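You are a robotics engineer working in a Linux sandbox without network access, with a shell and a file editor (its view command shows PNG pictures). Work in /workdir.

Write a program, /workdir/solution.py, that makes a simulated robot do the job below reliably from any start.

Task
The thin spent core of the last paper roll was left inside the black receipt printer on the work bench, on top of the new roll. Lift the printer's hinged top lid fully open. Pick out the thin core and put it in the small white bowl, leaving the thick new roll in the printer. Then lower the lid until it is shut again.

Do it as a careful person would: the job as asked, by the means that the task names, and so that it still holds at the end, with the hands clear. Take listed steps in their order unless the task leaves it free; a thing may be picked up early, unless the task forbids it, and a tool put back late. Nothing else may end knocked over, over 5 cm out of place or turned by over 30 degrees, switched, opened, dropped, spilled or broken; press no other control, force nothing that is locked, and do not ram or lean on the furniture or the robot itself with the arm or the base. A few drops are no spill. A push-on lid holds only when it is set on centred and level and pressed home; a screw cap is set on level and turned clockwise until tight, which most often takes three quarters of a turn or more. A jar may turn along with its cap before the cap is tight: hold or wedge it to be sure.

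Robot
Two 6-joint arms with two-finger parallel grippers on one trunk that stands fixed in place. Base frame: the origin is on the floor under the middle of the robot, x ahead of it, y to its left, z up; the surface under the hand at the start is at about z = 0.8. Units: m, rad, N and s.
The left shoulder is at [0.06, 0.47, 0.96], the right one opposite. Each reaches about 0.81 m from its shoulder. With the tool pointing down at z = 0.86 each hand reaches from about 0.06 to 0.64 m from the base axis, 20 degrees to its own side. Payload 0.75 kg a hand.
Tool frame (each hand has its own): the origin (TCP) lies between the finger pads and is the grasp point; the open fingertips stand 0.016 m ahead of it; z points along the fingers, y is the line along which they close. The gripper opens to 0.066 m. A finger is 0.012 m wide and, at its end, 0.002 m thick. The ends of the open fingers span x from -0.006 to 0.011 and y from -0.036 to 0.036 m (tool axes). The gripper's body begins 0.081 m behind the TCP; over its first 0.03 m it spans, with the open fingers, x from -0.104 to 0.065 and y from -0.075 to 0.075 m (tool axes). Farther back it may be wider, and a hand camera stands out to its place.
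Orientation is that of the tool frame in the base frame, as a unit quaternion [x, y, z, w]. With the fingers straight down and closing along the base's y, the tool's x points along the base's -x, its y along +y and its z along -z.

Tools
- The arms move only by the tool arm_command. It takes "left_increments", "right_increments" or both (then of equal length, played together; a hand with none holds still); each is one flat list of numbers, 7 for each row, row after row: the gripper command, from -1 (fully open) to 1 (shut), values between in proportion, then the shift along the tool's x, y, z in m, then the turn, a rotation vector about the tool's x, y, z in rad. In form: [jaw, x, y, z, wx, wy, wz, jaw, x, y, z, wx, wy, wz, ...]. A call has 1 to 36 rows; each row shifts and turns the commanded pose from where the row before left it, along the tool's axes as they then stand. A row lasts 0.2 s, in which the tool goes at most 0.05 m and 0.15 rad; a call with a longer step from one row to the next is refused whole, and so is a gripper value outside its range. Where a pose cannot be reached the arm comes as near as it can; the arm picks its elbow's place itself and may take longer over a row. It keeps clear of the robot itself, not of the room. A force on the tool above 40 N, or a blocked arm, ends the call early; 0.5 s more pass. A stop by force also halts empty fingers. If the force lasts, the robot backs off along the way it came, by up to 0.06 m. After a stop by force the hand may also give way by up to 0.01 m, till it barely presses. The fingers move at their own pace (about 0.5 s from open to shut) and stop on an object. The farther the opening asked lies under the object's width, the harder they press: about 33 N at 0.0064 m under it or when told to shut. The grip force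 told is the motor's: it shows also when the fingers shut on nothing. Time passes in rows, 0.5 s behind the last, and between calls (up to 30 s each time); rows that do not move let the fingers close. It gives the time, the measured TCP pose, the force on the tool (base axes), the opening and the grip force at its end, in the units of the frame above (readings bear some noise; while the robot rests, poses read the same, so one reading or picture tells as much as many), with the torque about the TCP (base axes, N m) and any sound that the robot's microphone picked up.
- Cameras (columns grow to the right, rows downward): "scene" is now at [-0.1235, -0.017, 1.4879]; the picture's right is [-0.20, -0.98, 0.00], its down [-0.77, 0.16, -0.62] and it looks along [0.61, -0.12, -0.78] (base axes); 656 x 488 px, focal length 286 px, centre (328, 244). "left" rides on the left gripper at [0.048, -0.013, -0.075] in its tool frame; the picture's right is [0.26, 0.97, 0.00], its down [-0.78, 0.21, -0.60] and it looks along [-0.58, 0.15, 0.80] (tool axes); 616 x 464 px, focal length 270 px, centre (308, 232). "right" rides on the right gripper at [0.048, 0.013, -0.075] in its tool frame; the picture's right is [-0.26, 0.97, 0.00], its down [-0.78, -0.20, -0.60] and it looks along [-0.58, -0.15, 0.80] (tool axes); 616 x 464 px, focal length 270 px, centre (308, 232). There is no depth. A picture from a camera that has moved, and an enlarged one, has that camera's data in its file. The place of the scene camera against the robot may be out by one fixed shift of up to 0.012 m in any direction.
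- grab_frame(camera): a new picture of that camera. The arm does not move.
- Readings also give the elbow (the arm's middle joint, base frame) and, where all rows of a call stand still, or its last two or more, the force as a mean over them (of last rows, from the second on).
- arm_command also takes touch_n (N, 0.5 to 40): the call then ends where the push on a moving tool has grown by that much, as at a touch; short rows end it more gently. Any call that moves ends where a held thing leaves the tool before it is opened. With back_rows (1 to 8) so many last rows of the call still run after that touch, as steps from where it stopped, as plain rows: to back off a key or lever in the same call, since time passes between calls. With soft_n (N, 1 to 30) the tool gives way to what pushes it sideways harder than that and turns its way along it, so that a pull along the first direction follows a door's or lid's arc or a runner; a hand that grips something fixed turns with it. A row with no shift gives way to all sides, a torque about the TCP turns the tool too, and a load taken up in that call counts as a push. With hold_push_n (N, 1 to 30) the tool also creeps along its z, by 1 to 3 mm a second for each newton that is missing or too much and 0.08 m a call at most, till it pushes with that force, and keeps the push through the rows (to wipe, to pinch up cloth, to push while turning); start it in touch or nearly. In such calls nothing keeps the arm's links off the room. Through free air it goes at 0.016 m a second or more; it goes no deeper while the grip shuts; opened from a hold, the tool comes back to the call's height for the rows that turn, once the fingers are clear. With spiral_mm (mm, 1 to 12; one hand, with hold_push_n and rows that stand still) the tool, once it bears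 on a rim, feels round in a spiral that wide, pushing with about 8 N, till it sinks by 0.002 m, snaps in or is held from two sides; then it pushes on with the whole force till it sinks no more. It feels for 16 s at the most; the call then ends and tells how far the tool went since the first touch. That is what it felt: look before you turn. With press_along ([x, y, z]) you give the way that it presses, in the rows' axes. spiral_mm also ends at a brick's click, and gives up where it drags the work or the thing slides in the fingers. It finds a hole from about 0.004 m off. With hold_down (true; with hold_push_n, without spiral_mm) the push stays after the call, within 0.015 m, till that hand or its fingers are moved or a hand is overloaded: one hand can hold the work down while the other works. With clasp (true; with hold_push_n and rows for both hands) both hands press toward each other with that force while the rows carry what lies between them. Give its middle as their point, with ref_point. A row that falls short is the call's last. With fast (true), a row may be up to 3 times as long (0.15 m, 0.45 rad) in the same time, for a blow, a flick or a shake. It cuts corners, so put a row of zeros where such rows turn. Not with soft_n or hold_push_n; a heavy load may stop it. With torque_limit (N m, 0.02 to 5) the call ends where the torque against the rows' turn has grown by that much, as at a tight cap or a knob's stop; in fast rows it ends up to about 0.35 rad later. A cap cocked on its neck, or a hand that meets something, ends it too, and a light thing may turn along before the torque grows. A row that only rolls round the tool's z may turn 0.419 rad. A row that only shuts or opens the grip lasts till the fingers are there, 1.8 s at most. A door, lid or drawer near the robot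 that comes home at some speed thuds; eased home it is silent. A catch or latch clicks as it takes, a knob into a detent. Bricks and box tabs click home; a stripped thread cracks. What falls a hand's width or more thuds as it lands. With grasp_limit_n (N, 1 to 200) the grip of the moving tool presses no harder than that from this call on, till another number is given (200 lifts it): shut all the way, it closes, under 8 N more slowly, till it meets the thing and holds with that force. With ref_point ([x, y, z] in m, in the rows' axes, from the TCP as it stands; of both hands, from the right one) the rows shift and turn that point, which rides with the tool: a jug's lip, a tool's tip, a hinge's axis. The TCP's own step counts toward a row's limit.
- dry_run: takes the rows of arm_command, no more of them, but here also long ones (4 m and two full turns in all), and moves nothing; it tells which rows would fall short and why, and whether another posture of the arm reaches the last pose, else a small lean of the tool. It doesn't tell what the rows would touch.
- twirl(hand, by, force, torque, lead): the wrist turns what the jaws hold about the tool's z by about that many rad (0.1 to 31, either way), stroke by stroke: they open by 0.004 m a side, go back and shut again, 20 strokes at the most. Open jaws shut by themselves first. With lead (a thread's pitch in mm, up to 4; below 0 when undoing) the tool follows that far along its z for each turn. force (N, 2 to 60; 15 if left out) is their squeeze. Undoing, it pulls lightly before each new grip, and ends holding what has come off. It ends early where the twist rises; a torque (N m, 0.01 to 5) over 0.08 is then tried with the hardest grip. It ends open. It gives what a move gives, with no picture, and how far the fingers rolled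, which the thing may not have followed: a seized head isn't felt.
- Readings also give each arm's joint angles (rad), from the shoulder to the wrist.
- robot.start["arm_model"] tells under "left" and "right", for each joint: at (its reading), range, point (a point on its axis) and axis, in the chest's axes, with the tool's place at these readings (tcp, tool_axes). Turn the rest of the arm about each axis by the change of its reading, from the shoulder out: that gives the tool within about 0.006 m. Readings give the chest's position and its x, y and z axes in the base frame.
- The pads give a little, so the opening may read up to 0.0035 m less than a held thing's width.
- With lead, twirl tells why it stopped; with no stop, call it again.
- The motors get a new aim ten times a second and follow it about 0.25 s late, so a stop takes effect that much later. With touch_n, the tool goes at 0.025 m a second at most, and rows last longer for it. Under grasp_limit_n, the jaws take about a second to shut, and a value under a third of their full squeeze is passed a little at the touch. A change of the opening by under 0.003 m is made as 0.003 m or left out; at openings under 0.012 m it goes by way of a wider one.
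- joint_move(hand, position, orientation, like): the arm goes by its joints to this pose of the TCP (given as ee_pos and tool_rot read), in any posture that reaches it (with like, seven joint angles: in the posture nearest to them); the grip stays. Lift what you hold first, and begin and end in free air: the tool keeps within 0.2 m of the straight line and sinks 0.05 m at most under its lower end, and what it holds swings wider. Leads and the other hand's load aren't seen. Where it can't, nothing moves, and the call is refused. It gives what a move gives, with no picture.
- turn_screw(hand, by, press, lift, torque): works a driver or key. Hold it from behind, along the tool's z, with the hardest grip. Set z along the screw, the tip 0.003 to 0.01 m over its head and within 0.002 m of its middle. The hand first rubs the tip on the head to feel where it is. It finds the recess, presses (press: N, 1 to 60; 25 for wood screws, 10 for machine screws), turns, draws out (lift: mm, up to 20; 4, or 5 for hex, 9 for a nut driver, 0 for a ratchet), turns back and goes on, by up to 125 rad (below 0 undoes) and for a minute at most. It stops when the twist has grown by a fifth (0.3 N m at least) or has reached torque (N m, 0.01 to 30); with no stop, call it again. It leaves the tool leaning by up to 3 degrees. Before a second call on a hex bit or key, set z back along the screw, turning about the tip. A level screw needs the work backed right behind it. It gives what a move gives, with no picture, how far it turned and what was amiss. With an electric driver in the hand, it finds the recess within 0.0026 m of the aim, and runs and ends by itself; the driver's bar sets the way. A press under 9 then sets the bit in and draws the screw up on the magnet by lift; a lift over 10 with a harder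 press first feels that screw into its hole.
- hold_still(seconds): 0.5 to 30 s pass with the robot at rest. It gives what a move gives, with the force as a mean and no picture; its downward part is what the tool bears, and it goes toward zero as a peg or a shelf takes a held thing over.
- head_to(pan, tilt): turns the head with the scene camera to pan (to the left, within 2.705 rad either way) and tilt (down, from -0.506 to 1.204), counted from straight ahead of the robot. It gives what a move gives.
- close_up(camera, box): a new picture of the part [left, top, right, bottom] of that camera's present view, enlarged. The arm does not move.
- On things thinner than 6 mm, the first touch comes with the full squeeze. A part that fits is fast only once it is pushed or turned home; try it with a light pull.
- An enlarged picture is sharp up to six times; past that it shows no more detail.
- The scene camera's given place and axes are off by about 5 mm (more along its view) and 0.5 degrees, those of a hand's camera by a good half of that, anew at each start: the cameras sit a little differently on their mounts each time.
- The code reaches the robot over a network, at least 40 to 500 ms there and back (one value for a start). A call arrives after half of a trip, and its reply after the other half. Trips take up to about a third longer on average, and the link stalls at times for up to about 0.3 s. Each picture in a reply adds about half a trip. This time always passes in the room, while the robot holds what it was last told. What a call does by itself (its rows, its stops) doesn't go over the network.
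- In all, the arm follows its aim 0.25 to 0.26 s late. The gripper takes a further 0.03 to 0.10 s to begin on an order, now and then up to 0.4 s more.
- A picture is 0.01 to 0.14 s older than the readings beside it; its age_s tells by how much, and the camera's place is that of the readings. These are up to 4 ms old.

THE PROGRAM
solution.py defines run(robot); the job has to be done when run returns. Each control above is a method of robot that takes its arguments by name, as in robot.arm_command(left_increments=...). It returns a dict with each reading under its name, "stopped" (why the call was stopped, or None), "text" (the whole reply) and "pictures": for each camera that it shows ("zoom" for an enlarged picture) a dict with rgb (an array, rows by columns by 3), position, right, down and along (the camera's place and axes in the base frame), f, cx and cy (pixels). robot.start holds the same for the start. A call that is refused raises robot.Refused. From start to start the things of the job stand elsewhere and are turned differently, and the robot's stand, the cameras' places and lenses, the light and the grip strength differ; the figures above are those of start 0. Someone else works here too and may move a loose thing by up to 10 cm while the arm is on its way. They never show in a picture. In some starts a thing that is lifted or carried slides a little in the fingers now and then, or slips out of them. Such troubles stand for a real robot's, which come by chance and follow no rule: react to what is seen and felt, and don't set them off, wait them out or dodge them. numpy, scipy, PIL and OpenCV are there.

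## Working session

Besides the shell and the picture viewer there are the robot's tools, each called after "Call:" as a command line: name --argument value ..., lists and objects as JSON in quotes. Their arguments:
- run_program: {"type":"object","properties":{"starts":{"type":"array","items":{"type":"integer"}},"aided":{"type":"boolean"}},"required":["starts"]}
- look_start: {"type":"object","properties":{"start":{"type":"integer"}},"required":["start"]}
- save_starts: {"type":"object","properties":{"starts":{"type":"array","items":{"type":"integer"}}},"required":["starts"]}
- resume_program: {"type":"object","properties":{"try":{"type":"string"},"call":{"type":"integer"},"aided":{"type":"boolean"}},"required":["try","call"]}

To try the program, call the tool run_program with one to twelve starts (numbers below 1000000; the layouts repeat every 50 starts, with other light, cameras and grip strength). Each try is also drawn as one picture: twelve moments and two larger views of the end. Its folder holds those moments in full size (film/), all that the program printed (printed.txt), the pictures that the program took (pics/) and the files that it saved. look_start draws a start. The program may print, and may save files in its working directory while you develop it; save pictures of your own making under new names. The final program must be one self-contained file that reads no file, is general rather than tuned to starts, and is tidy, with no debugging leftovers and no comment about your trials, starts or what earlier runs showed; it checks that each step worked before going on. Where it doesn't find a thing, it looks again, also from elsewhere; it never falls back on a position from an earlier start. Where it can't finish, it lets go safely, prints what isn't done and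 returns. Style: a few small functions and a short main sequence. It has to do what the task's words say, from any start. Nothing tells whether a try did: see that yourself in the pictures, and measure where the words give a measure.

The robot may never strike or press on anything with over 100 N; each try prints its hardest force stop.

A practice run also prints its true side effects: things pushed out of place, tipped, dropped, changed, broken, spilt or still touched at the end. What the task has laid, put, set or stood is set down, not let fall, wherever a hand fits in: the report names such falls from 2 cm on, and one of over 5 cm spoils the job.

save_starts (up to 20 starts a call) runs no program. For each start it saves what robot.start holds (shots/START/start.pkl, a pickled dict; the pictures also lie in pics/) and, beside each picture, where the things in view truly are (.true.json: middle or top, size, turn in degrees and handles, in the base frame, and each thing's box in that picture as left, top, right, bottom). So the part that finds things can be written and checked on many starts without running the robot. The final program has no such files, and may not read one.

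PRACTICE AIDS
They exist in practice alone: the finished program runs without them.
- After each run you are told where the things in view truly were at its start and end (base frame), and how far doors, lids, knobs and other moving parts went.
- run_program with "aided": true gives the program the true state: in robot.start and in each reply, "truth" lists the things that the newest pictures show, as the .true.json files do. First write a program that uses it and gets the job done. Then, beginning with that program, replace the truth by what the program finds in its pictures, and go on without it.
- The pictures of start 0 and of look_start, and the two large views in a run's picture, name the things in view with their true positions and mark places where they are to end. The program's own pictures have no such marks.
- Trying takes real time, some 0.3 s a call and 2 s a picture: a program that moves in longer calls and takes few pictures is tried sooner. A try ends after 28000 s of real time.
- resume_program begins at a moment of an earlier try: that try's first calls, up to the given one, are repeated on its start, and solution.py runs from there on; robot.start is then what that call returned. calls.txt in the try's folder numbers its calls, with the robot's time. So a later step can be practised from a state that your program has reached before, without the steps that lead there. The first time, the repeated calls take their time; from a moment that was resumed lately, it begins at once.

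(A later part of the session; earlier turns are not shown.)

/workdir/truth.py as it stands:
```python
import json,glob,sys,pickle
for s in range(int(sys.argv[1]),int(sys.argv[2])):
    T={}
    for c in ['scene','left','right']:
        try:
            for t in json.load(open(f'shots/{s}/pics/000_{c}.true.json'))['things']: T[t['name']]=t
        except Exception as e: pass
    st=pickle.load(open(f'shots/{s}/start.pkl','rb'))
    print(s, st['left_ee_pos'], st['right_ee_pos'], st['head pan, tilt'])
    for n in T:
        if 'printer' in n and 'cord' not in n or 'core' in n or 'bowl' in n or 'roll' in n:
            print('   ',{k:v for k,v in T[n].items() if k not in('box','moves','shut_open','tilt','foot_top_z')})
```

```bash
cd /workdir && cat main.py
```

```text
"""Opens the receipt printer, puts the spent roll core in the white bowl and shuts the lid."""
import cv2
import numpy as np
from scipy.ndimage import map_coordinates
from scipy.spatial.transform import Rotation

BENCH = 0.8
OPEN = np.radians(95)
HINGE = np.array([0.095, 0, 0.102])
TAB = np.array([-0.054, 0, 0.1265])
TAB_WIDTH = 0.05
CORE_RADIUS = 0.011
FINGERTIP = np.array([0.004, 0, 0.013])
FULL_GAP = 0.066
UP = np.array([0, 0, 1.0])
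inv = np.linalg.inv


class Trouble(Exception):
    """A step did not work."""


def pose(place=(0, 0, 0), turn=(0, 0, 0)):
    """A 4 x 4 transform from a position and a rotation vector or matrix."""
    T = np.eye(4)
    T[:3, :3] = turn if np.ndim(turn) == 2 else Rotation.from_rotvec(turn).as_matrix()
    T[:3, 3] = place
    return T


def moved(T, points):
    return np.asarray(points) @ T[:3, :3].T + T[:3, 3]


def turn_of(T):
    return Rotation.from_matrix(T[:3, :3]).as_rotvec()


def between(A, B, step):
    """Evenly spaced poses after A up to B, at most step (m) and 4 * step (rad) apart."""
    D = inv(A) @ B
    n = int(max(np.linalg.norm(D[:3, 3]) / step, np.linalg.norm(turn_of(D)) / step / 4)) + 1
    return [A @ pose(D[:3, 3] * k / n, turn_of(D) * k / n) for k in range(1, n + 1)]


def pointing(pitch):
    """The tool's orientation with the fingers along +x, pitched down by so many degrees."""
    return pose(turn=(0, np.radians(90 + pitch), 0))


def heading(angle):
    return pose(turn=(0, 0, angle))


def block(low, high, radius, upright=False):
    """Hull points of a box with rounded edges (upright: only the vertical ones)."""
    arc = np.radians([0, 30, 60, 90])
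    corner = np.array([[np.cos(a) * np.cos(b), np.sin(a) * np.cos(b), 1 if upright else np.sin(b)]
                       for a in arc for b in ([0] if upright else arc)])
    middle, half = np.add(low, high) / 2, np.subtract(high, low) / 2
    return np.vstack([middle + (half + radius * (corner - 1)) * (i, j, k)
                      for i in (-1, 1) for j in (-1, 1) for k in (-1, 1)])


def circle(radius, z, n=32):
    a = np.linspace(0, 2 * np.pi, n, endpoint=False)
    return np.c_[radius * np.cos(a), radius * np.sin(a), np.full(n, z)]


def lid_turn(angle):
    return pose(HINGE, (0, angle, 0)) @ pose(-HINGE)


BODY = [block((-0.095, -0.07, 0.004), (0.095, 0.07, 0.1), 0.012, upright=True),
        block((-0.094, -0.069, 0.1), (-0.048, 0.069, 0.122), 0.005)]
LID = [block((-0.045, -0.0697, 0.102), (0.094, 0.0697, 0.122), 0.005),
       block((-0.062, -0.025, 0.124), (-0.022, 0.025, 0.129), 0.001)]
BOWL = np.vstack([circle(r, z) for r, z in ((0.054, 0.04), (0.054, 0.037), (0.047, 0.02), (0.027, 0))])
CORE = np.vstack([circle(CORE_RADIUS, z) for z in (-0.04, 0.04)])[:, [2, 0, 1]]


def printer_shape(T, angle):
    return [moved(T, p) for p in BODY] + [moved(T @ lid_turn(angle), p) for p in LID]


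def finger_shape(gap):
    """Both fingers' tapered ends, then their roots, in the tool's frame."""
    def section(z, xs, ys):
        return [(x, gap / 2 + y, z) for x in xs for y in ys]
    waist = section(-0.024, (-0.015, 0.0164), (0.0038, 0.02))
    end = np.array(section(0.016, (-0.001, 0.0085), (0, 0.002)) + waist)
    root = np.array(section(-0.07, (-0.035, 0.025), (0.004, 0.04)) + waist)
    return [end, end * (1, -1, 1), root, root * (1, -1, 1)]


class Picture:
    def __init__(self, data):
        self.camera = pose(data["position"], np.c_[data["right"], data["down"], data["along"]])
        self.focus, self.centre = data["f"], np.array([data["cx"], data["cy"]])
        rgb = cv2.GaussianBlur(data["rgb"].astype(np.float32), (0, 0), 0.7)
        high, low = rgb.max(2), rgb.min(2)
        self.size = np.array(high.shape[::-1])
        self.colour = (high - low) / (high + 20)
        self.black = -np.log(high + 10) - 2 * self.colour
        self.white = np.log(low + 30) - self.colour

    def project(self, points):
        p = moved(inv(self.camera), points)
        return self.centre + self.focus * p[..., :2] / np.maximum(p[..., 2:], 0.005)

    def sample(self, tone, pixels):
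        return map_coordinates(getattr(self, tone), [pixels[..., 1], pixels[..., 0]], order=1, mode="nearest")

    def mask(self, parts):
        mask = np.zeros(self.size[::-1], np.uint8)
        for part in parts:
            hull = cv2.convexHull(np.int32(self.project(part).clip(-8000, 8000) * 16))
            cv2.fillConvexPoly(mask, hull, 1, shift=4)
        return mask

    def outline(self, parts, hidden):
        """Samples of the visible outline: two point indices, the blend between them, the outward normal."""
        covered = self.mask(parts) | cv2.dilate(self.mask(hidden), np.ones((11, 11), np.uint8))
        found, first = [], 0
        for part in parts:
            px = self.project(part)
            a = cv2.convexHull(np.float32(px), returnPoints=False)[:, 0]
            b = np.roll(a, -1)
            length = np.linalg.norm(px[b] - px[a], axis=1) + 1e-9
            run = np.r_[0, np.cumsum(length)]
            s = np.arange(0, run[-1], 4)
            k = np.searchsorted(run, s, "right") - 1
            blend, side = ((s - run[k]) / length[k])[:, None], (px[b] - px[a])[k]
            normal = side[:, ::-1] * (1, -1) / length[k, None]
            at = px[a[k]] + blend * side
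            u, v = np.int32((at + 3 * normal).clip(0, self.size - 1) + 0.5).T
            keep = (at > 4).all(1) & (at < self.size - 5).all(1) & (covered[v, u] == 0)
            found.append([column[keep] for column in (a[k] + first, b[k] + first, blend, normal)])
            first += len(part)
        return [np.concatenate(column) for column in zip(*found)]

    def edges(self, tone, at, normal, reach):
        """Offsets and strengths of the four strongest falls of the tone along each normal."""
        s = np.arange(-reach - 2, reach + 2.1, 0.5)
        line = self.sample(tone, at[:, None] + s[:, None] * normal[:, None])
        fall, s = line[:, :-7] - line[:, 7:], s[:-7] + 1.75
        before, peak, after = fall[:, :-2], fall[:, 1:-1], fall[:, 2:]
        offset = s[1:-1] + 0.25 * (before - after) / np.minimum(before + after - 2 * peak, -1e-6)
        strength = np.maximum(peak, 0) * ((peak >= before) & (peak > after))
        best = np.argsort(-strength, 1)[:, :4]
        return np.take_along_axis(offset, best, 1), np.tanh(np.take_along_axis(strength, best, 1) / 0.4) ** 2

    def fit(self, tone, shape, sigma, hidden=(), reach=60):
        """The x near 0 (spread: sigma) that lays shape(x) on the picture's edges, and the share that matches."""
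        sigma, z, rng = np.array(sigma), np.zeros(len(sigma)), np.random.default_rng(0)
        for window, spread, fine in ((reach, 1.2, 3), (reach * 0.6, 0.7, 1.5), (reach * 0.3, 0.3, 1), (4, 0, 0.8)):
            a, b, blend, normal = self.outline(shape(z * sigma), hidden)
            if len(a) < 12:
                return z * sigma, 0.0
            points = [self.project(np.vstack(shape((z + e) * sigma))) for e in np.eye(len(z) + 1, len(z), -1) / 100]
            at, *nudged = [p[a] + blend * (p[b] - p[a]) for p in points]
            J = 100 * ((np.array(nudged) - at) * normal).sum(2)
            offset, strength = self.edges(tone, at, normal, window)
            tries = spread * np.vstack([0 * z, rng.standard_normal((60, len(z)))])
            for scale in np.geomspace(max(window / 6, fine), fine, 9):
                miss = offset - (tries @ J)[..., None]
                weight = strength / (1 + (miss / scale / 2) ** 2) ** 2
                miss, weight = np.take_along_axis(miss, weight.argmax(2)[..., None], 2), weight.max(2)
                JW = J * weight[:, None] / (3 * scale) ** 2
                tries += np.linalg.solve(JW @ J.T + np.eye(len(z)), JW @ miss - (z + tries)[..., None])[..., 0]
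            best = (weight.mean(1) - 0.004 * ((z + tries) ** 2).sum(1)).argmax()
            z = z + tries[best]
        return z * sigma, weight[best].mean()

    def search(self, tone, inside, around, places, yaws):
        """Up to three distinct poses at which the inside points stand out most from those around."""
        scores = []
        for yaw in yaws:
            inner, outer = (self.sample(tone, self.project(places[:, None] + moved(heading(yaw), p)))
                            for p in (inside, around))
            scores.append(np.percentile(inner, 25, axis=1) - np.percentile(outer, 70, axis=1))
        score, yaw, found = np.max(scores, 0), np.take(yaws, np.argmax(scores, 0)), []
        while len(found) < 3 and score.max() > 0.15:
            k = score.argmax()
            found.append(pose(places[k], (0, 0, yaw[k])))
            score[np.linalg.norm(places - places[k], axis=1) < 0.07] = 0
        return found


def grid(xs, ys, z, step):
    return np.array([(x, y, z) for x in np.arange(*xs, step) for y in np.arange(*ys, step)])


def work_area(z, step):
    return grid((0.15, 0.7), (-0.55, 0.55), z, step)


class Head:
    """The scene camera. Its frame, lifted so that the bench lies at BENCH, is the world frame."""

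    def __init__(self, robot):
        self.robot, self.lift, self.wide = robot, 0.0, None

    def picture(self, data):
        picture = Picture(data)
        picture.camera[2, 3] += self.lift
        return picture

    def look(self):
        self.wide = self.picture(self.robot.grab_frame(camera="scene")["pictures"]["scene"])
        return self.wide

    def zoom(self, parts):
        px = self.wide.project(np.vstack(parts))
        middle, half = (px.min(0) + px.max(0)) / 2, np.maximum(np.ptp(px, axis=0) / 2 + 14, 45)
        box = np.r_[np.maximum(middle - half, 0), np.minimum(middle + half, self.wide.size)]
        return self.picture(self.robot.close_up(camera="scene", box=[int(v) for v in box])["pictures"]["zoom"])

    def refine(self, guesses, tone, shape, sigma, enough):
        """The first guess whose outline, shifted and turned a little, fits an enlarged picture."""
        for T in guesses:
            def placed(x):
                return pose(x[:3]) @ T @ heading(x[3])
            x, share = self.zoom(shape(T)).fit(tone, lambda x: shape(placed(x)), sigma, reach=40)
            if share > enough:
                return placed(x)
        return None

    def find_printer(self):
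        inside = np.vstack([grid((-0.02, 0.09), (-0.05, 0.06), 0.122, 0.025),
                            [(-0.095, y, z) for y in (-0.05, 0, 0.05) for z in (0.02, 0.05, 0.08)]])
        around = np.array([(x, y, 0.122) for x in (-0.08, -0.03, 0.02, 0.07) for y in (-0.11, 0.11)]
                          + [(-0.12, y, 0) for y in (-0.06, -0.02, 0.02, 0.06)])
        guesses = self.look().search("black", inside, around, work_area(BENCH, 0.012), np.radians([-30, -15, 0, 15, 30]))
        T = self.refine(guesses, "black", lambda T: printer_shape(T, 0), (0.015, 0.015, 0.008, 0.15), 0.45)
        if T is not None:
            self.lift += BENCH - T[2, 3]
            T[2, 3] = BENCH
        return T

    def lid_angle(self, printer, expected):
        """The printer's pose and its lid's angle, measured near where they should be; None if they are not."""
        self.look()
        def placed(x):
            return printer @ pose((x[0], x[1], 0), (0, 0, x[2])), expected + x[3]
        picture = self.zoom(printer_shape(printer, expected))
        x, share = picture.fit("black", lambda x: printer_shape(*placed(x)), (0.008, 0.008, 0.05, 0.1), reach=40)
        return placed(x) if share > 0.45 else None

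    def find_bowl(self):
        inside = np.vstack([circle(0.042, 0.04, 12), circle(0.02, 0.04, 6)])
        guesses = self.look().search("white", inside, circle(0.072, 0.035, 16), work_area(BENCH, 0.008), [0])
        return self.refine(guesses, "white", lambda T: [moved(T, BOWL)], (0.01, 0.01, 0.001, 0.001), 0.45)

    def find_core(self, printer):
        inside = np.array([(x, 0, 0) for x in np.linspace(-0.032, 0.032, 7)])
        around = np.array([(x, y, 0) for x in (-0.03, 0, 0.03) for y in (-0.022, 0.022)] + [(-0.055, 0, 0), (0.055, 0, 0)])
        top = moved(printer, grid((-0.095, 0.1), (-0.07, 0.075), 0.137, 0.005))
        bench = work_area(BENCH + CORE_RADIUS, 0.006)
        picture = self.look()
        u, v = np.int32(picture.project(bench).clip(0, picture.size - 1)).T
        bench = bench[picture.mask(printer_shape(printer, 0))[v, u] == 0]
        guesses = picture.search("white", inside, around, np.vstack([top, bench]), np.radians(np.arange(0, 180, 15)))
        return self.refine(guesses, "white", lambda T: [moved(T, CORE)], (0.006, 0.006, 0.003, 0.2), 0.5)


class Arm:
    """One arm, moved in the world frame: its readings are corrected by what its own camera sees."""

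    def __init__(self, robot, side):
        self.robot, self.side, start = robot, side, robot.start
        self.model = {key: np.array(value, float) for key, value in start["arm_model"][side].items()}
        self.chest = pose(start["chest position"], np.transpose(start["chest axes"]))
        self.read(start)
        self.command, self.gap = self.reading, FULL_GAP
        self.mount = inv(self.reading) @ Picture(start["pictures"][side]).camera
        self.shift, self.twist = np.zeros(3), np.eye(4)
        self.lag = np.array([[-0.002, -0.024, 0, -0.01, -0.004, -0.006, -0.003], [0.002, 0.01, 0, 0.005, 0.002, 0.004, 0.003]])
        self.way = np.zeros(7, int)

    def read(self, reply):
        self.reading = pose(reply[self.side + "_ee_pos"], Rotation.from_quat(reply[self.side + "_tool_rot"]).as_matrix())
        self.width = reply[self.side + "_gripper_width"]
        self.joints = self.solve(self.reading, reply[self.side + "_joint angles"])

    @property
    def tool(self):
        return pose(self.shift) @ self.reading @ self.twist

    def as_read(self, T):
        return pose(-self.shift) @ T @ self.twist.T

    def forward(self, joints):
        """The tool's pose at these joint angles, and its Jacobian."""
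        m, T, axes, points = self.model, self.chest, [], []
        turns = Rotation.from_rotvec(m["axis"] * (joints - m["at"])[:, None]).as_matrix()
        for axis, point, R in zip(m["axis"], m["point"], turns):
            axes.append(T[:3, :3] @ axis)
            points.append(moved(T, point))
            T = T @ pose(point - R @ point, R)
        T = T @ pose(m["tcp"], Rotation.from_matrix(m["tool_axes"].T).as_matrix())
        return T, np.c_[np.cross(axes, T[:3, 3] - points), axes].T

    def solve(self, T, joints):
        """The joint angles near the given ones that come nearest to the pose T (as read)."""
        joints = np.array(joints, float)
        for _ in range(40):
            now, J = self.forward(joints)
            error = np.r_[T[:3, 3] - now[:3, 3], turn_of(T @ inv(now))]
            if np.abs(error).max() < 5e-5:
                break
            change = J.T @ np.linalg.solve(J @ J.T + 1e-4 * np.eye(6), error)
            joints = np.clip(joints + change / max(1, np.abs(change).max() / 0.3), *self.model["range"].T)
        return joints

    def reaches(self, *poses):
        """Whether all poses are within easy reach: elbow and wrist bent, no joint at its end."""
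        joints = np.array([0.8, 0.4, 0, 1.2, 0, 1.0, 0])
        for T in map(self.as_read, poses):
            joints = self.solve(T, joints)
            if (np.abs(self.forward(joints)[0] - T).max() > 0.002 or joints[3] < 0.55 or joints[5] < 0.25
                    or np.abs(joints[4::2]).max() > 2.6):
                return False
        return True

    def play(self, rows, **options):
        """Sends rows of increments; False if the robot stopped them."""
        for first in range(0, len(rows), 36):
            flat = [float(v) for row in rows[first:first + 36] for v in (1 - 2 * self.gap / FULL_GAP, *row)]
            reply = self.robot.arm_command(**{self.side + "_increments": flat}, **options)
            self.read(reply)
            if reply["stopped"]:
                self.command = self.reading
                return False
        return True

    def follow(self, poses, step=0.025, free=True):
        """Moves through the poses. Each joint is aimed ahead by its friction's lag, which free moves measure."""
        rows, here, joints, turned_at = [], self.reading, self.joints, self.joints
        for target in map(self.as_read, poses):
            for here in between(here, target, step):
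                joints = self.solve(here, joints)
                moving = np.abs(joints - turned_at) > 0.002
                self.way = np.where(moving, joints > turned_at, self.way)
                turned_at = np.where(moving, joints, turned_at)
                aim = joints + self.lag[self.way, range(7)]
                for T in between(self.command, self.forward(aim)[0], 0.036):
                    D, self.command = inv(self.command) @ T, T
                    rows.append([*D[:3, 3], *turn_of(D)])
        done = self.play(rows + [[0] * 6])
        if done and free:
            self.lag[self.way, range(7)] = np.clip(aim - self.joints, -0.06, 0.04)
        return done

    def go(self, *poses, step=0.025, within=0.01):
        """Moves through free air and corrects until the tool rests near the last pose."""
        for _ in range(4):
            if not self.follow(poses, step):
                raise Trouble(f"the {self.side} arm was stopped on its way")
            if np.linalg.norm(self.tool[:3, 3] - poses[-1][:3, 3]) < within:
                return
            poses, step = poses[-1:], 0.005

    def grip(self, gap, force=200):
        self.gap = gap
        self.play([[0] * 6] * 2, grasp_limit_n=force)

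    def holds(self, width):
        return self.gap == 0 and abs(self.width - width) < 0.004

    def picture(self):
        """A new picture of the hand's camera, in the tool's frame."""
        picture = Picture(self.robot.grab_frame(camera=self.side)["pictures"][self.side])
        picture.camera = self.mount
        return picture

    def find_fingers(self):
        """Corrects the camera's place on the hand by where it sees the fingertips."""
        fingers = finger_shape(self.width)
        x, share = self.picture().fit("black", lambda x: [f + x for f in fingers[:2]], [0.003] * 3, fingers[2:], 30)
        if share > 0.4:
            self.mount = pose(-x) @ self.mount
        return share > 0.4

    def sight(self, tone, parts, doubt, hidden=()):
        """Corrects the tool's pose by a picture of parts whose place is known; False if they are not there."""
        def shape(x):
            return [moved(inv(pose(x[:3]) @ self.tool @ pose(turn=x[3:])), p) for p in parts]
        sigma = [doubt] * 3 + [4 * doubt] * 3
        x, share = self.picture().fit(tone, shape, sigma, finger_shape(self.width) + list(hidden), 30 + 4000 * doubt)
        if share > 0.4:
            self.shift, self.twist = self.shift + x[:3], self.twist @ pose(turn=x[3:])
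        return share > 0.4

    def park(self):
        sign = 1 if self.side == "left" else -1
        self.go(pose((0.3, 0.44 * sign, 1.1)) @ heading(-0.1 * sign) @ pointing(80), step=0.035, within=0.05)


def core_grasps(arm, core):
    """Tool poses that take the core across its axis, the steepest first."""
    for pitch in (90, 70, 55, 45, 36, 30, 25):
        for skew in (0, 8, -8, 16, -16):
            for end in (0, np.pi):
                along = core @ heading(end) @ pose((-0.02 if pitch < 50 else -0.008, 0, 0.003))
                T = along @ pose(turn=(np.radians(skew) / 2, 0, np.radians(skew) * 0.8)) @ pointing(pitch) @ pose((-0.004, 0, -0.005))
                if arm.reaches(T, pose(0.04 * UP) @ T @ pose((0, 0, -0.03))):
                    return T
    return None


def take_core(arm, core):
    grasp = core_grasps(arm, core)
    level = -grasp[:3, 2] * (1, 1, 0)
    arm.gap = 0.05
    far = pose(0.02 * UP + 0.05 * level) @ grasp @ pose((0, 0, -0.06))
    arm.go(pose(0.05 * UP) @ far, far)
    for stand, doubt in ((None, 0.012), (pose(0.012 * UP) @ grasp @ pose((0, 0, -0.035)), 0.005)):
        if stand is not None:
            arm.go(stand, step=0.012, within=0.003)
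        if not arm.sight("white", [moved(core, CORE)], doubt):
            raise Trouble("the hand's camera does not see the core")
    arm.go(pose(0.012 * UP) @ grasp @ pose((0, 0, -0.008)), step=0.008, within=0.002)
    arm.follow([grasp], step=0.004, free=False)
    arm.grip(0, 12)
    held = inv(arm.tool) @ core
    arm.go(pose(0.035 * UP) @ grasp @ pose((0, 0, -0.01)), step=0.008)
    if not arm.holds(2 * CORE_RADIUS):
        raise Trouble("the core is not in the fingers")
    return held


def tab_pose(printer, angle, tab=TAB):
    return printer @ pose(moved(lid_turn(angle), tab)) @ pointing(35) @ pose(-FINGERTIP)


def pinch_tab(arm, printer, angle):
    target, shut = tab_pose(printer, angle), angle < 0.5
    arm.gap = FULL_GAP
    stands = [((-0.11, 0, 0.06), 0.012), ((-0.035, 0, 0.03), 0.004)] if shut else [((-0.12, 0, 0), 0.008), ((-0.045, 0, 0.0), 0.004)]
    for offset, doubt in stands:
        arm.go(pose(printer[:3, :3] @ offset) @ target, within=0.005)
        if not arm.sight("black", printer_shape(printer, angle), doubt):
            raise Trouble("the hand's camera does not see the printer")
    away = printer[:3, :3] @ ((0, 0, 1) if shut else (-1, 0, 0))
    arm.go(pose(0.012 * away) @ target, step=0.008, within=0.002)
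    if shut:
        arm.follow([pose(-0.004 * away) @ target], step=0.004, free=False)
    else:
        arm.go(target, step=0.004, within=0.002)
    arm.grip(0, 20)
    if not arm.holds(TAB_WIDTH):
        raise Trouble("the lid's tab is not in the fingers")


def swing_lid(arm, printer, start, end):
    for part in np.array_split(np.linspace(start, end, 40), 4):
        arm.follow([tab_pose(printer, a) for a in part], step=0.012, free=False)
        if not arm.holds(TAB_WIDTH):
            raise Trouble("the lid's tab slipped from the fingers")
    arm.grip(FULL_GAP)


def put_in_bowl(arm, held, bowl):
    toward = bowl[:3, 3] - moved(arm.chest, arm.model["point"][0])
    slope = np.degrees(np.arccos(abs(held[2, 0])))
    T = heading(np.arctan2(toward[1], toward[0])) @ pointing(min(slope + 22, 85))
    low = moved(T @ held, CORE)[:, 2].min()
    T = pose(bowl[:3, 3] + 0.014 * UP - (T @ held)[:3, 3] * (1, 1, 0) - low * UP) @ T
    level = -T[:3, 2] * (1, 1, 0)
    arm.go(pose(0.06 * UP + 0.05 * level / np.linalg.norm(level)) @ T)
    if not arm.sight("white", [moved(bowl, BOWL)], 0.008, [moved(held, CORE)]):
        raise Trouble("the hand's camera does not see the bowl")
    arm.go(pose(0.035 * UP) @ T, step=0.01, within=0.003)
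    arm.follow([T], step=0.005, free=False)
    arm.grip(0.034)
    arm.go(pose(0.07 * UP + 0.04 * level / np.linalg.norm(level)) @ T, step=0.01)


def run(robot):
    head, left, right = Head(robot), Arm(robot, "left"), Arm(robot, "right")
    for arm in (left, right):
        arm.park()
        arm.find_fingers()
    printer = head.find_printer()
    bowl = head.find_bowl()
    core = head.find_core(printer)
    held = take_core(right, core)
    right.go(pose((0, -0.12, 0)) @ right.tool, pose((-0.05, -0.35, -0.04)) @ right.tool)
    pinch_tab(left, printer, 0)
    swing_lid(left, printer, 0, OPEN - 0.04)
    left.go(pose((-0.12, 0, 0.02)) @ left.tool)
    left.park()
    printer, angle = head.lid_angle(printer, OPEN)
    put_in_bowl(right, held, bowl)
    right.picture()
    right.park()
    pinch_tab(left, printer, OPEN)
    swing_lid(left, printer, OPEN, -0.02)
    left.go(pose((-0.04, 0, 0.06)) @ left.tool)
    left.park()
    printer, angle = head.lid_angle(printer, 0)
    head.zoom([moved(bowl, BOWL)])
```

```bash
cd /workdir && cat dev.py w.py mk.sh fits.sh last.sh; python3 truth.py 0 20; ls runs
```

```text
# ---------------- development wrapper ----------------
np.set_printoptions(precision=4,suppress=True,linewidth=170)
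import sys as _sys, pickle as _pk, traceback as _tb
_n=[0]; _T={}; _log=open('dev.txt','w')
def _p(*a): print(*a,file=_log,flush=True)
_init=Picture.__init__
def _init2(self,data): _init(self,data); self.rgb=data['rgb']
Picture.__init__=_init2
_fit=Picture.fit
def _fit2(self,tone,shape,sigma,hidden=(),reach=60):
    x,q=_fit(self,tone,shape,sigma,hidden,reach); _n[0]+=1
    who=_sys._getframe(1).f_code.co_name+'<'+_sys._getframe(2).f_code.co_name
    _p(f'  FIT {_n[0]} {who} {tone} share {q:.2f} x',(x*1000).round(1))
    im=(255*(self.rgb[:,:,::-1]/255.)**.75).astype(np.uint8).copy()
    for ps,c in ((shape(0*x),(0,0,255)),(hidden,(255,0,0)),(shape(x),(0,255,0))):
        for p in ps: cv2.polylines(im,[cv2.convexHull(np.int32(self.project(p).clip(-8000,8000)*16))],True,c,1,cv2.LINE_AA,4)
    cv2.putText(im,f'{_n[0]} {who} {q:.2f}',(3,30),0,.6,(0,255,255),2)
    cv2.imwrite(f'fit{_n[0]:02d}.jpg',im)
    _pk.dump(dict(rgb=cv2.imencode('.png',self.rgb)[1],camera=self.camera,f=self.focus,c=self.centre,tone=tone,parts=shape(x),parts0=shape(0*x),hidden=list(hidden),who=who,q=q),open(f'fit{_n[0]:02d}.pkl','wb'))
    return x,q
Picture.fit=_fit2
_follow=Arm.follow
def _follow2(self,poses,*a,**k):
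    r=_follow(self,poses,*a,**k); f=_sys._getframe(1)
    while f.f_code.co_name in('go','park'): f=f.f_back
    _p(f'{self.side[0]} {f.f_code.co_name[:12]:12s} t{_T["r"]["t"]:.0f} to',poses[-1][:3,3].round(3),'err',((self.tool-poses[-1])[:3,3]*1000).round(1),'rot',np.degrees(turn_of(self.tool@inv(poses[-1]))).round(1),'w',self.width,'F',np.round(_T['r'][self.side+'_force']),'q',self.joints[[1,3,4,5]].round(2))
    if WATCH and f.f_code.co_name in WATCH: self.picture()
    return r
Arm.follow=_follow2
WATCH=[]
class _Robot:
    def __init__(s,r): s._r=r; s.start=r.start; s.Refused=r.Refused
    def __getattr__(s,name):
        def call(**k):
            r=getattr(s._r,name)(**k)
            if 't' in r: _T['r']=r
            if r['stopped']: _p('STOPPED',r['stopped'])
            if 'grasp_limit_n' in k: _p('   grip',[(r[h+'_gripper_width'],r[h+'_finger_force']) for h in('left','right')])
            for l in r['text'].split('\n'):
                if any(w in l for w in('sound','heard','thud','click','short')): _p('   TEXT',l)
            for t in r.get('truth',[]):
                if t['name'] in('spent roll core','small bowl','receipt printer','receipt printer paper lid','till roll'):
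                    v=(t['centre'],t.get('yaw'),t.get('tilt')) if 'now' not in t else t['now']
                    if _T.get(t['name'])!=v: _T[t['name']]=v; _p('      TRUE',t['name'][-10:],v)
            return r
        return call
def _wrap(cls,name):
    f=getattr(cls,name)
    def g(*a,**k):
        r=f(*a,**k); T=r[0] if isinstance(r,tuple) else r
        _p('  ',name,None if T is None else (T[:3,3],np.degrees(turn_of(T)[2]).round(1)),np.degrees(r[1]).round(1) if isinstance(r,tuple) else '')
        return r
    setattr(cls,name,g)
for _m in ['find_printer','find_bowl','find_core','lid_angle']: _wrap(Head,_m)
_run=run
def run(robot):
    try: _run(_Robot(robot))
    except Exception: _p(_tb.format_exc()); print(_tb.format_exc()[-300:])
WATCH=['swing_lid','pinch_tab','take_core','put_in_bowl']
cd /workdir
if [ -z "$1" ]; then cp main.py solution.py; else cat main.py "$@" > solution.py; fi
python3 -m py_compile solution.py
# fits.sh rundir ncols n1 n2 ...
cd /workdir; d=$1; c=$2; shift; shift; fs=""
for n in "$@"; do if [ -f runs/$d/pics/$n.png ]; then fs="$fs runs/$d/pics/$n.png"; else fs="$fs runs/$d/fit$(printf %02d $n).jpg"; fi; done
python3 mont.py $c $fs
d=$(ls -d /workdir/runs/* | tail -1); cd /workdir; d=runs/$(basename $d); ls $d/pics/*.png | xargs -n1 basename | tr '\n' ' '; python3 mont.py ${1:-3} $(ls $d/pics/*.png | grep -v 000_ | grep -E "${2:-.}")
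0 [0.3099, 0.1719, 1.1592] [0.279, -0.0816, 1.158] [-0.201, 0.899]
    {'name': 'receipt printer paper lid', 'centre': [0.474, 0.1, 0.912], 'handles': [[0.396, 0.1, 0.926]], 'axis': [0.0, 1.0, 0.0], 'pivot': [0.545, 0.1, 0.902], 'now': -0.0}
    {'name': 'spent roll core', 'centre': [0.4, 0.1, 0.94], 'size': [0.08, 0.022, 0.022], 'yaw': -90.0}
    {'name': 'small bowl', 'centre': [0.399, -0.086, 0.821], 'size': [0.11, 0.107, 0.041], 'yaw': -53.0}
    {'name': 'receipt printer', 'centre': [0.45, 0.1, 0.861], 'size': [0.14, 0.19, 0.122], 'yaw': -90.0}
1 [0.3089, 0.2831, 1.1596] [0.3005, -0.4704, 1.1583] [0.159, 0.763]
    {'name': 'receipt printer paper lid', 'centre': [0.474, 0.2, 0.912], 'handles': [[0.396, 0.2, 0.926]], 'axis': [0.0, 1.0, 0.0], 'pivot': [0.545, 0.2, 0.902], 'now': -0.0}
    {'name': 'spent roll core', 'centre': [0.4, 0.2, 0.94], 'size': [0.08, 0.022, 0.022], 'yaw': -90.0}
    {'name': 'small bowl', 'centre': [0.293, -0.06, 0.821], 'size': [0.11, 0.107, 0.041], 'yaw': -88.0}
    {'name': 'receipt printer', 'centre': [0.45, 0.2, 0.861], 'size': [0.14, 0.19, 0.122], 'yaw': -90.0}
2 [0.2956, 0.1963, 1.1596] [0.3004, -0.4704, 1.1581] [-0.148, 0.815]
    {'name': 'receipt printer paper lid', 'centre': [0.524, 0.2, 0.912], 'handles': [[0.446, 0.2, 0.926]], 'axis': [0.0, 1.0, 0.0], 'pivot': [0.595, 0.2, 0.902], 'now': -0.0}
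    {'name': 'spent roll core', 'centre': [0.45, 0.2, 0.94], 'size': [0.08, 0.022, 0.022], 'yaw': -90.0}
    {'name': 'small bowl', 'centre': [0.408, -0.119, 0.821], 'size': [0.11, 0.107, 0.041], 'yaw': -19.0}
    {'name': 'receipt printer', 'centre': [0.5, 0.2, 0.861], 'size': [0.14, 0.19, 0.122], 'yaw': -90.0}
3 [0.3077, 0.1756, 1.1592] [0.275, -0.0935, 1.1588] [0.227, 0.92]
    {'name': 'receipt printer paper lid', 'centre': [0.524, 0.15, 0.912], 'handles': [[0.446, 0.15, 0.926]], 'axis': [0.0, 1.0, 0.0], 'pivot': [0.595, 0.15, 0.902], 'now': -0.0}
    {'name': 'spent roll core', 'centre': [0.45, 0.15, 0.94], 'size': [0.08, 0.022, 0.022], 'yaw': -90.0}
    {'name': 'small bowl', 'centre': [0.479, -0.206, 0.821], 'size': [0.11, 0.107, 0.041], 'yaw': -154.0}
    {'name': 'receipt printer', 'centre': [0.5, 0.15, 0.861], 'size': [0.14, 0.19, 0.122], 'yaw': -90.0}
4 [0.2982, 0.1913, 1.1595] [0.3005, -0.4707, 1.1586] [0.133, 0.735]
    {'name': 'receipt printer paper lid', 'centre': [0.474, 0.15, 0.912], 'handles': [[0.396, 0.15, 0.926]], 'axis': [0.0, 1.0, 0.0], 'pivot': [0.545, 0.15, 0.902], 'now': -0.0}
    {'name': 'spent roll core', 'centre': [0.4, 0.15, 0.94], 'size': [0.08, 0.022, 0.022], 'yaw': -90.0}
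    {'name': 'small bowl', 'centre': [0.399, -0.021, 0.821], 'size': [0.11, 0.107, 0.041], 'yaw': 82.0}
    {'name': 'receipt printer', 'centre': [0.45, 0.15, 0.861], 'size': [0.14, 0.19, 0.122], 'yaw': -90.0}
5 [0.3087, 0.2831, 1.1598] [0.3003, -0.47, 1.1587] [0.307, 0.74]
    {'name': 'receipt printer paper lid', 'centre': [0.474, 0.2, 0.912], 'handles': [[0.396, 0.2, 0.926]], 'axis': [0.0, 1.0, 0.0], 'pivot': [0.545, 0.2, 0.902], 'now': -0.0}
    {'name': 'spent roll core', 'centre': [0.4, 0.2, 0.94], 'size': [0.08, 0.022, 0.022], 'yaw': -90.0}
    {'name': 'small bowl', 'centre': [0.296, -0.091, 0.821], 'size': [0.11, 0.107, 0.041], 'yaw': 4.0}
    {'name': 'receipt printer', 'centre': [0.45, 0.2, 0.861], 'size': [0.14, 0.19, 0.122], 'yaw': -90.0}
6 [0.2731, 0.2265, 1.1597] [0.3007, -0.47, 1.1583] [-0.152, 0.916]
    {'name': 'receipt printer paper lid', 'centre': [0.474, 0.15, 0.912], 'handles': [[0.396, 0.15, 0.926]], 'axis': [0.0, 1.0, 0.0], 'pivot': [0.545, 0.15, 0.902], 'now': -0.0}
    {'name': 'spent roll core', 'centre': [0.4, 0.15, 0.94], 'size': [0.08, 0.022, 0.022], 'yaw': -90.0}
    {'name': 'small bowl', 'centre': [0.256, -0.139, 0.821], 'size': [0.11, 0.107, 0.041], 'yaw': 2.0}
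    {'name': 'receipt printer', 'centre': [0.45, 0.15, 0.861], 'size': [0.14, 0.19, 0.122], 'yaw': -90.0}
7 [0.2859, 0.2099, 1.1591] [0.3007, -0.4698, 1.1583] [0.077, 0.702]
    {'name': 'receipt printer paper lid', 'centre': [0.474, 0.15, 0.912], 'handles': [[0.396, 0.15, 0.926]], 'axis': [0.0, 1.0, 0.0], 'pivot': [0.545, 0.15, 0.902], 'now': -0.0}
    {'name': 'spent roll core', 'centre': [0.4, 0.15, 0.94], 'size': [0.08, 0.022, 0.022], 'yaw': -90.0}
    {'name': 'small bowl', 'centre': [0.392, -0.156, 0.821], 'size': [0.11, 0.107, 0.041], 'yaw': -177.0}
    {'name': 'receipt printer', 'centre': [0.45, 0.15, 0.861], 'size': [0.14, 0.19, 0.122], 'yaw': -90.0}
8 [0.2619, 0.1262, 1.1581] [0.273, -0.0995, 1.1581] [-0.089, 0.895]
    {'name': 'receipt printer paper lid', 'centre': [0.474, 0.1, 0.912], 'handles': [[0.396, 0.1, 0.926]], 'axis': [0.0, 1.0, 0.0], 'pivot': [0.545, 0.1, 0.902], 'now': -0.0}
    {'name': 'spent roll core', 'centre': [0.4, 0.1, 0.94], 'size': [0.08, 0.022, 0.022], 'yaw': -90.0}
    {'name': 'small bowl', 'centre': [0.392, -0.131, 0.821], 'size': [0.11, 0.107, 0.041], 'yaw': -54.0}
    {'name': 'receipt printer', 'centre': [0.45, 0.1, 0.861], 'size': [0.14, 0.19, 0.122], 'yaw': -90.0}
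9 [0.3058, 0.1802, 1.1587] [0.3003, -0.4705, 1.1582] [0.161, 0.726]
    {'name': 'receipt printer paper lid', 'centre': [0.474, 0.15, 0.912], 'handles': [[0.396, 0.15, 0.926]], 'axis': [0.0, 1.0, 0.0], 'pivot': [0.545, 0.15, 0.902], 'now': -0.0}
    {'name': 'spent roll core', 'centre': [0.4, 0.15, 0.94], 'size': [0.08, 0.022, 0.022], 'yaw': -90.0}
    {'name': 'small bowl', 'centre': [0.476, -0.15, 0.821], 'size': [0.11, 0.107, 0.041], 'yaw': 175.0}
    {'name': 'receipt printer', 'centre': [0.45, 0.15, 0.861], 'size': [0.14, 0.19, 0.122], 'yaw': -90.0}
10 [0.3035, 0.1823, 1.1589] [0.2681, -0.1108, 1.159] [-0.262, 0.764]
    {'name': 'receipt printer paper lid', 'centre': [0.474, 0.1, 0.912], 'handles': [[0.396, 0.1, 0.926]], 'axis': [0.0, 1.0, 0.0], 'pivot': [0.545, 0.1, 0.902], 'now': -0.0}
    {'name': 'spent roll core', 'centre': [0.4, 0.1, 0.94], 'size': [0.08, 0.022, 0.022], 'yaw': -90.0}
    {'name': 'small bowl', 'centre': [0.361, -0.207, 0.821], 'size': [0.11, 0.107, 0.041], 'yaw': 164.0}
    {'name': 'receipt printer', 'centre': [0.45, 0.1, 0.861], 'size': [0.14, 0.19, 0.122], 'yaw': -90.0}
11 [0.3063, 0.179, 1.1588] [0.276, -0.0887, 1.1584] [0.173, 0.899]
    {'name': 'receipt printer paper lid', 'centre': [0.474, 0.15, 0.912], 'handles': [[0.396, 0.15, 0.926]], 'axis': [0.0, 1.0, 0.0], 'pivot': [0.545, 0.15, 0.902], 'now': -0.0}
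    {'name': 'spent roll core', 'centre': [0.4, 0.15, 0.94], 'size': [0.08, 0.022, 0.022], 'yaw': -90.0}
    {'name': 'small bowl', 'centre': [0.407, -0.217, 0.821], 'size': [0.11, 0.107, 0.041], 'yaw': 75.0}
    {'name': 'receipt printer', 'centre': [0.45, 0.15, 0.861], 'size': [0.14, 0.19, 0.122], 'yaw': -90.0}
12 [0.3126, 0.2783, 1.1599] [0.3005, -0.4699, 1.1588] [0.19, 0.979]
    {'name': 'receipt printer paper lid', 'centre': [0.474, 0.2, 0.912], 'handles': [[0.396, 0.2, 0.926]], 'axis': [0.0, 1.0, 0.0], 'pivot': [0.545, 0.2, 0.902], 'now': -0.0}
    {'name': 'spent roll core', 'centre': [0.4, 0.2, 0.94], 'size': [0.08, 0.022, 0.022], 'yaw': -90.0}
    {'name': 'small bowl', 'centre': [0.293, -0.05, 0.821], 'size': [0.11, 0.107, 0.041], 'yaw': 105.0}
    {'name': 'receipt printer', 'centre': [0.45, 0.2, 0.861], 'size': [0.14, 0.19, 0.122], 'yaw': -90.0}
13 [0.2718, 0.1026, 1.1584] [0.2768, -0.0875, 1.1579] [0.005, 0.855]
    {'name': 'receipt printer paper lid', 'centre': [0.474, 0.1, 0.912], 'handles': [[0.396, 0.1, 0.926]], 'axis': [0.0, 1.0, 0.0], 'pivot': [0.545, 0.1, 0.902], 'now': -0.0}
    {'name': 'spent roll core', 'centre': [0.4, 0.1, 0.94], 'size': [0.08, 0.022, 0.022], 'yaw': -90.0}
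    {'name': 'small bowl', 'centre': [0.415, -0.29, 0.821], 'size': [0.11, 0.107, 0.041], 'yaw': -163.0}
    {'name': 'receipt printer', 'centre': [0.45, 0.1, 0.861], 'size': [0.14, 0.19, 0.122], 'yaw': -90.0}
14 [0.2911, 0.2027, 1.1835] [0.3004, -0.47, 1.1577] [0.405, 0.86]
    {'name': 'receipt printer paper lid', 'centre': [0.474, 0.15, 0.912], 'handles': [[0.396, 0.15, 0.926]], 'axis': [0.0, 1.0, 0.0], 'pivot': [0.545, 0.15, 0.902], 'now': -0.0}
    {'name': 'spent roll core', 'centre': [0.4, 0.15, 0.94], 'size': [0.08, 0.022, 0.022], 'yaw': -90.0}
    {'name': 'small bowl', 'centre': [0.343, -0.034, 0.821], 'size': [0.11, 0.107, 0.041], 'yaw': -107.0}
    {'name': 'receipt printer', 'centre': [0.45, 0.15, 0.861], 'size': [0.14, 0.19, 0.122], 'yaw': -90.0}
15 [0.2588, 0.1314, 1.1587] [0.3005, -0.47, 1.1581] [-0.007, 0.757]
    {'name': 'receipt printer paper lid', 'centre': [0.474, 0.15, 0.912], 'handles': [[0.396, 0.15, 0.926]], 'axis': [0.0, 1.0, 0.0], 'pivot': [0.545, 0.15, 0.902], 'now': -0.0}
    {'name': 'spent roll core', 'centre': [0.4, 0.15, 0.94], 'size': [0.08, 0.022, 0.022], 'yaw': -90.0}
    {'name': 'small bowl', 'centre': [0.387, -0.234, 0.821], 'size': [0.11, 0.107, 0.041], 'yaw': -59.0}
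    {'name': 'receipt printer', 'centre': [0.45, 0.15, 0.861], 'size': [0.14, 0.19, 0.122], 'yaw': -90.0}
16 [0.3005, 0.1875, 1.1593] [0.2786, -0.0807, 1.1585] [0.093, 0.695]
    {'name': 'receipt printer paper lid', 'centre': [0.474, 0.1, 0.912], 'handles': [[0.396, 0.1, 0.926]], 'axis': [0.0, 1.0, 0.0], 'pivot': [0.545, 0.1, 0.902], 'now': -0.0}
    {'name': 'spent roll core', 'centre': [0.4, 0.1, 0.94], 'size': [0.08, 0.022, 0.022], 'yaw': -90.0}
    {'name': 'small bowl', 'centre': [0.301, -0.192, 0.821], 'size': [0.11, 0.107, 0.041], 'yaw': -103.0}
    {'name': 'receipt printer', 'centre': [0.45, 0.1, 0.861], 'size': [0.14, 0.19, 0.122], 'yaw': -90.0}
17 [0.3032, 0.1834, 1.1595] [0.2642, -0.1197, 1.1587] [-0.187, 0.73]
    {'name': 'receipt printer paper lid', 'centre': [0.524, 0.1, 0.912], 'handles': [[0.446, 0.1, 0.926]], 'axis': [0.0, 1.0, 0.0], 'pivot': [0.595, 0.1, 0.902], 'now': -0.0}
    {'name': 'spent roll core', 'centre': [0.45, 0.1, 0.94], 'size': [0.08, 0.022, 0.022], 'yaw': -90.0}
    {'name': 'small bowl', 'centre': [0.436, -0.258, 0.821], 'size': [0.11, 0.107, 0.041], 'yaw': 89.0}
    {'name': 'receipt printer', 'centre': [0.5, 0.1, 0.861], 'size': [0.14, 0.19, 0.122], 'yaw': -90.0}
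18 [0.2616, 0.1265, 1.1588] [0.273, -0.0983, 1.1583] [-0.03, 0.794]
    {'name': 'receipt printer paper lid', 'centre': [0.474, 0.1, 0.912], 'handles': [[0.396, 0.1, 0.926]], 'axis': [0.0, 1.0, 0.0], 'pivot': [0.545, 0.1, 0.902], 'now': -0.0}
    {'name': 'spent roll core', 'centre': [0.4, 0.1, 0.94], 'size': [0.08, 0.022, 0.022], 'yaw': -90.0}
    {'name': 'small bowl', 'centre': [0.352, -0.172, 0.821], 'size': [0.11, 0.107, 0.041], 'yaw': 3.0}
    {'name': 'receipt printer', 'centre': [0.45, 0.1, 0.861], 'size': [0.14, 0.19, 0.122], 'yaw': -90.0}
19 [0.3058, 0.2862, 1.1602] [0.3005, -0.47, 1.1579] [-0.012, 0.737]
    {'name': 'receipt printer paper lid', 'centre': [0.474, 0.2, 0.912], 'handles': [[0.396, 0.2, 0.926]], 'axis': [0.0, 1.0, 0.0], 'pivot': [0.545, 0.2, 0.902], 'now': -0.0}
    {'name': 'spent roll core', 'centre': [0.4, 0.2, 0.94], 'size': [0.08, 0.022, 0.022], 'yaw': -90.0}
    {'name': 'small bowl', 'centre': [0.375, 0.019, 0.821], 'size': [0.11, 0.107, 0.041], 'yaw': 1.0}
    {'name': 'receipt printer', 'centre': [0.45, 0.2, 0.861], 'size': [0.14, 0.19, 0.122], 'yaw': -90.0}
002_start1
003_start0
004_start0
005_start0
006_start0
007_start0
008_start2
008_start3
008_start8
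```

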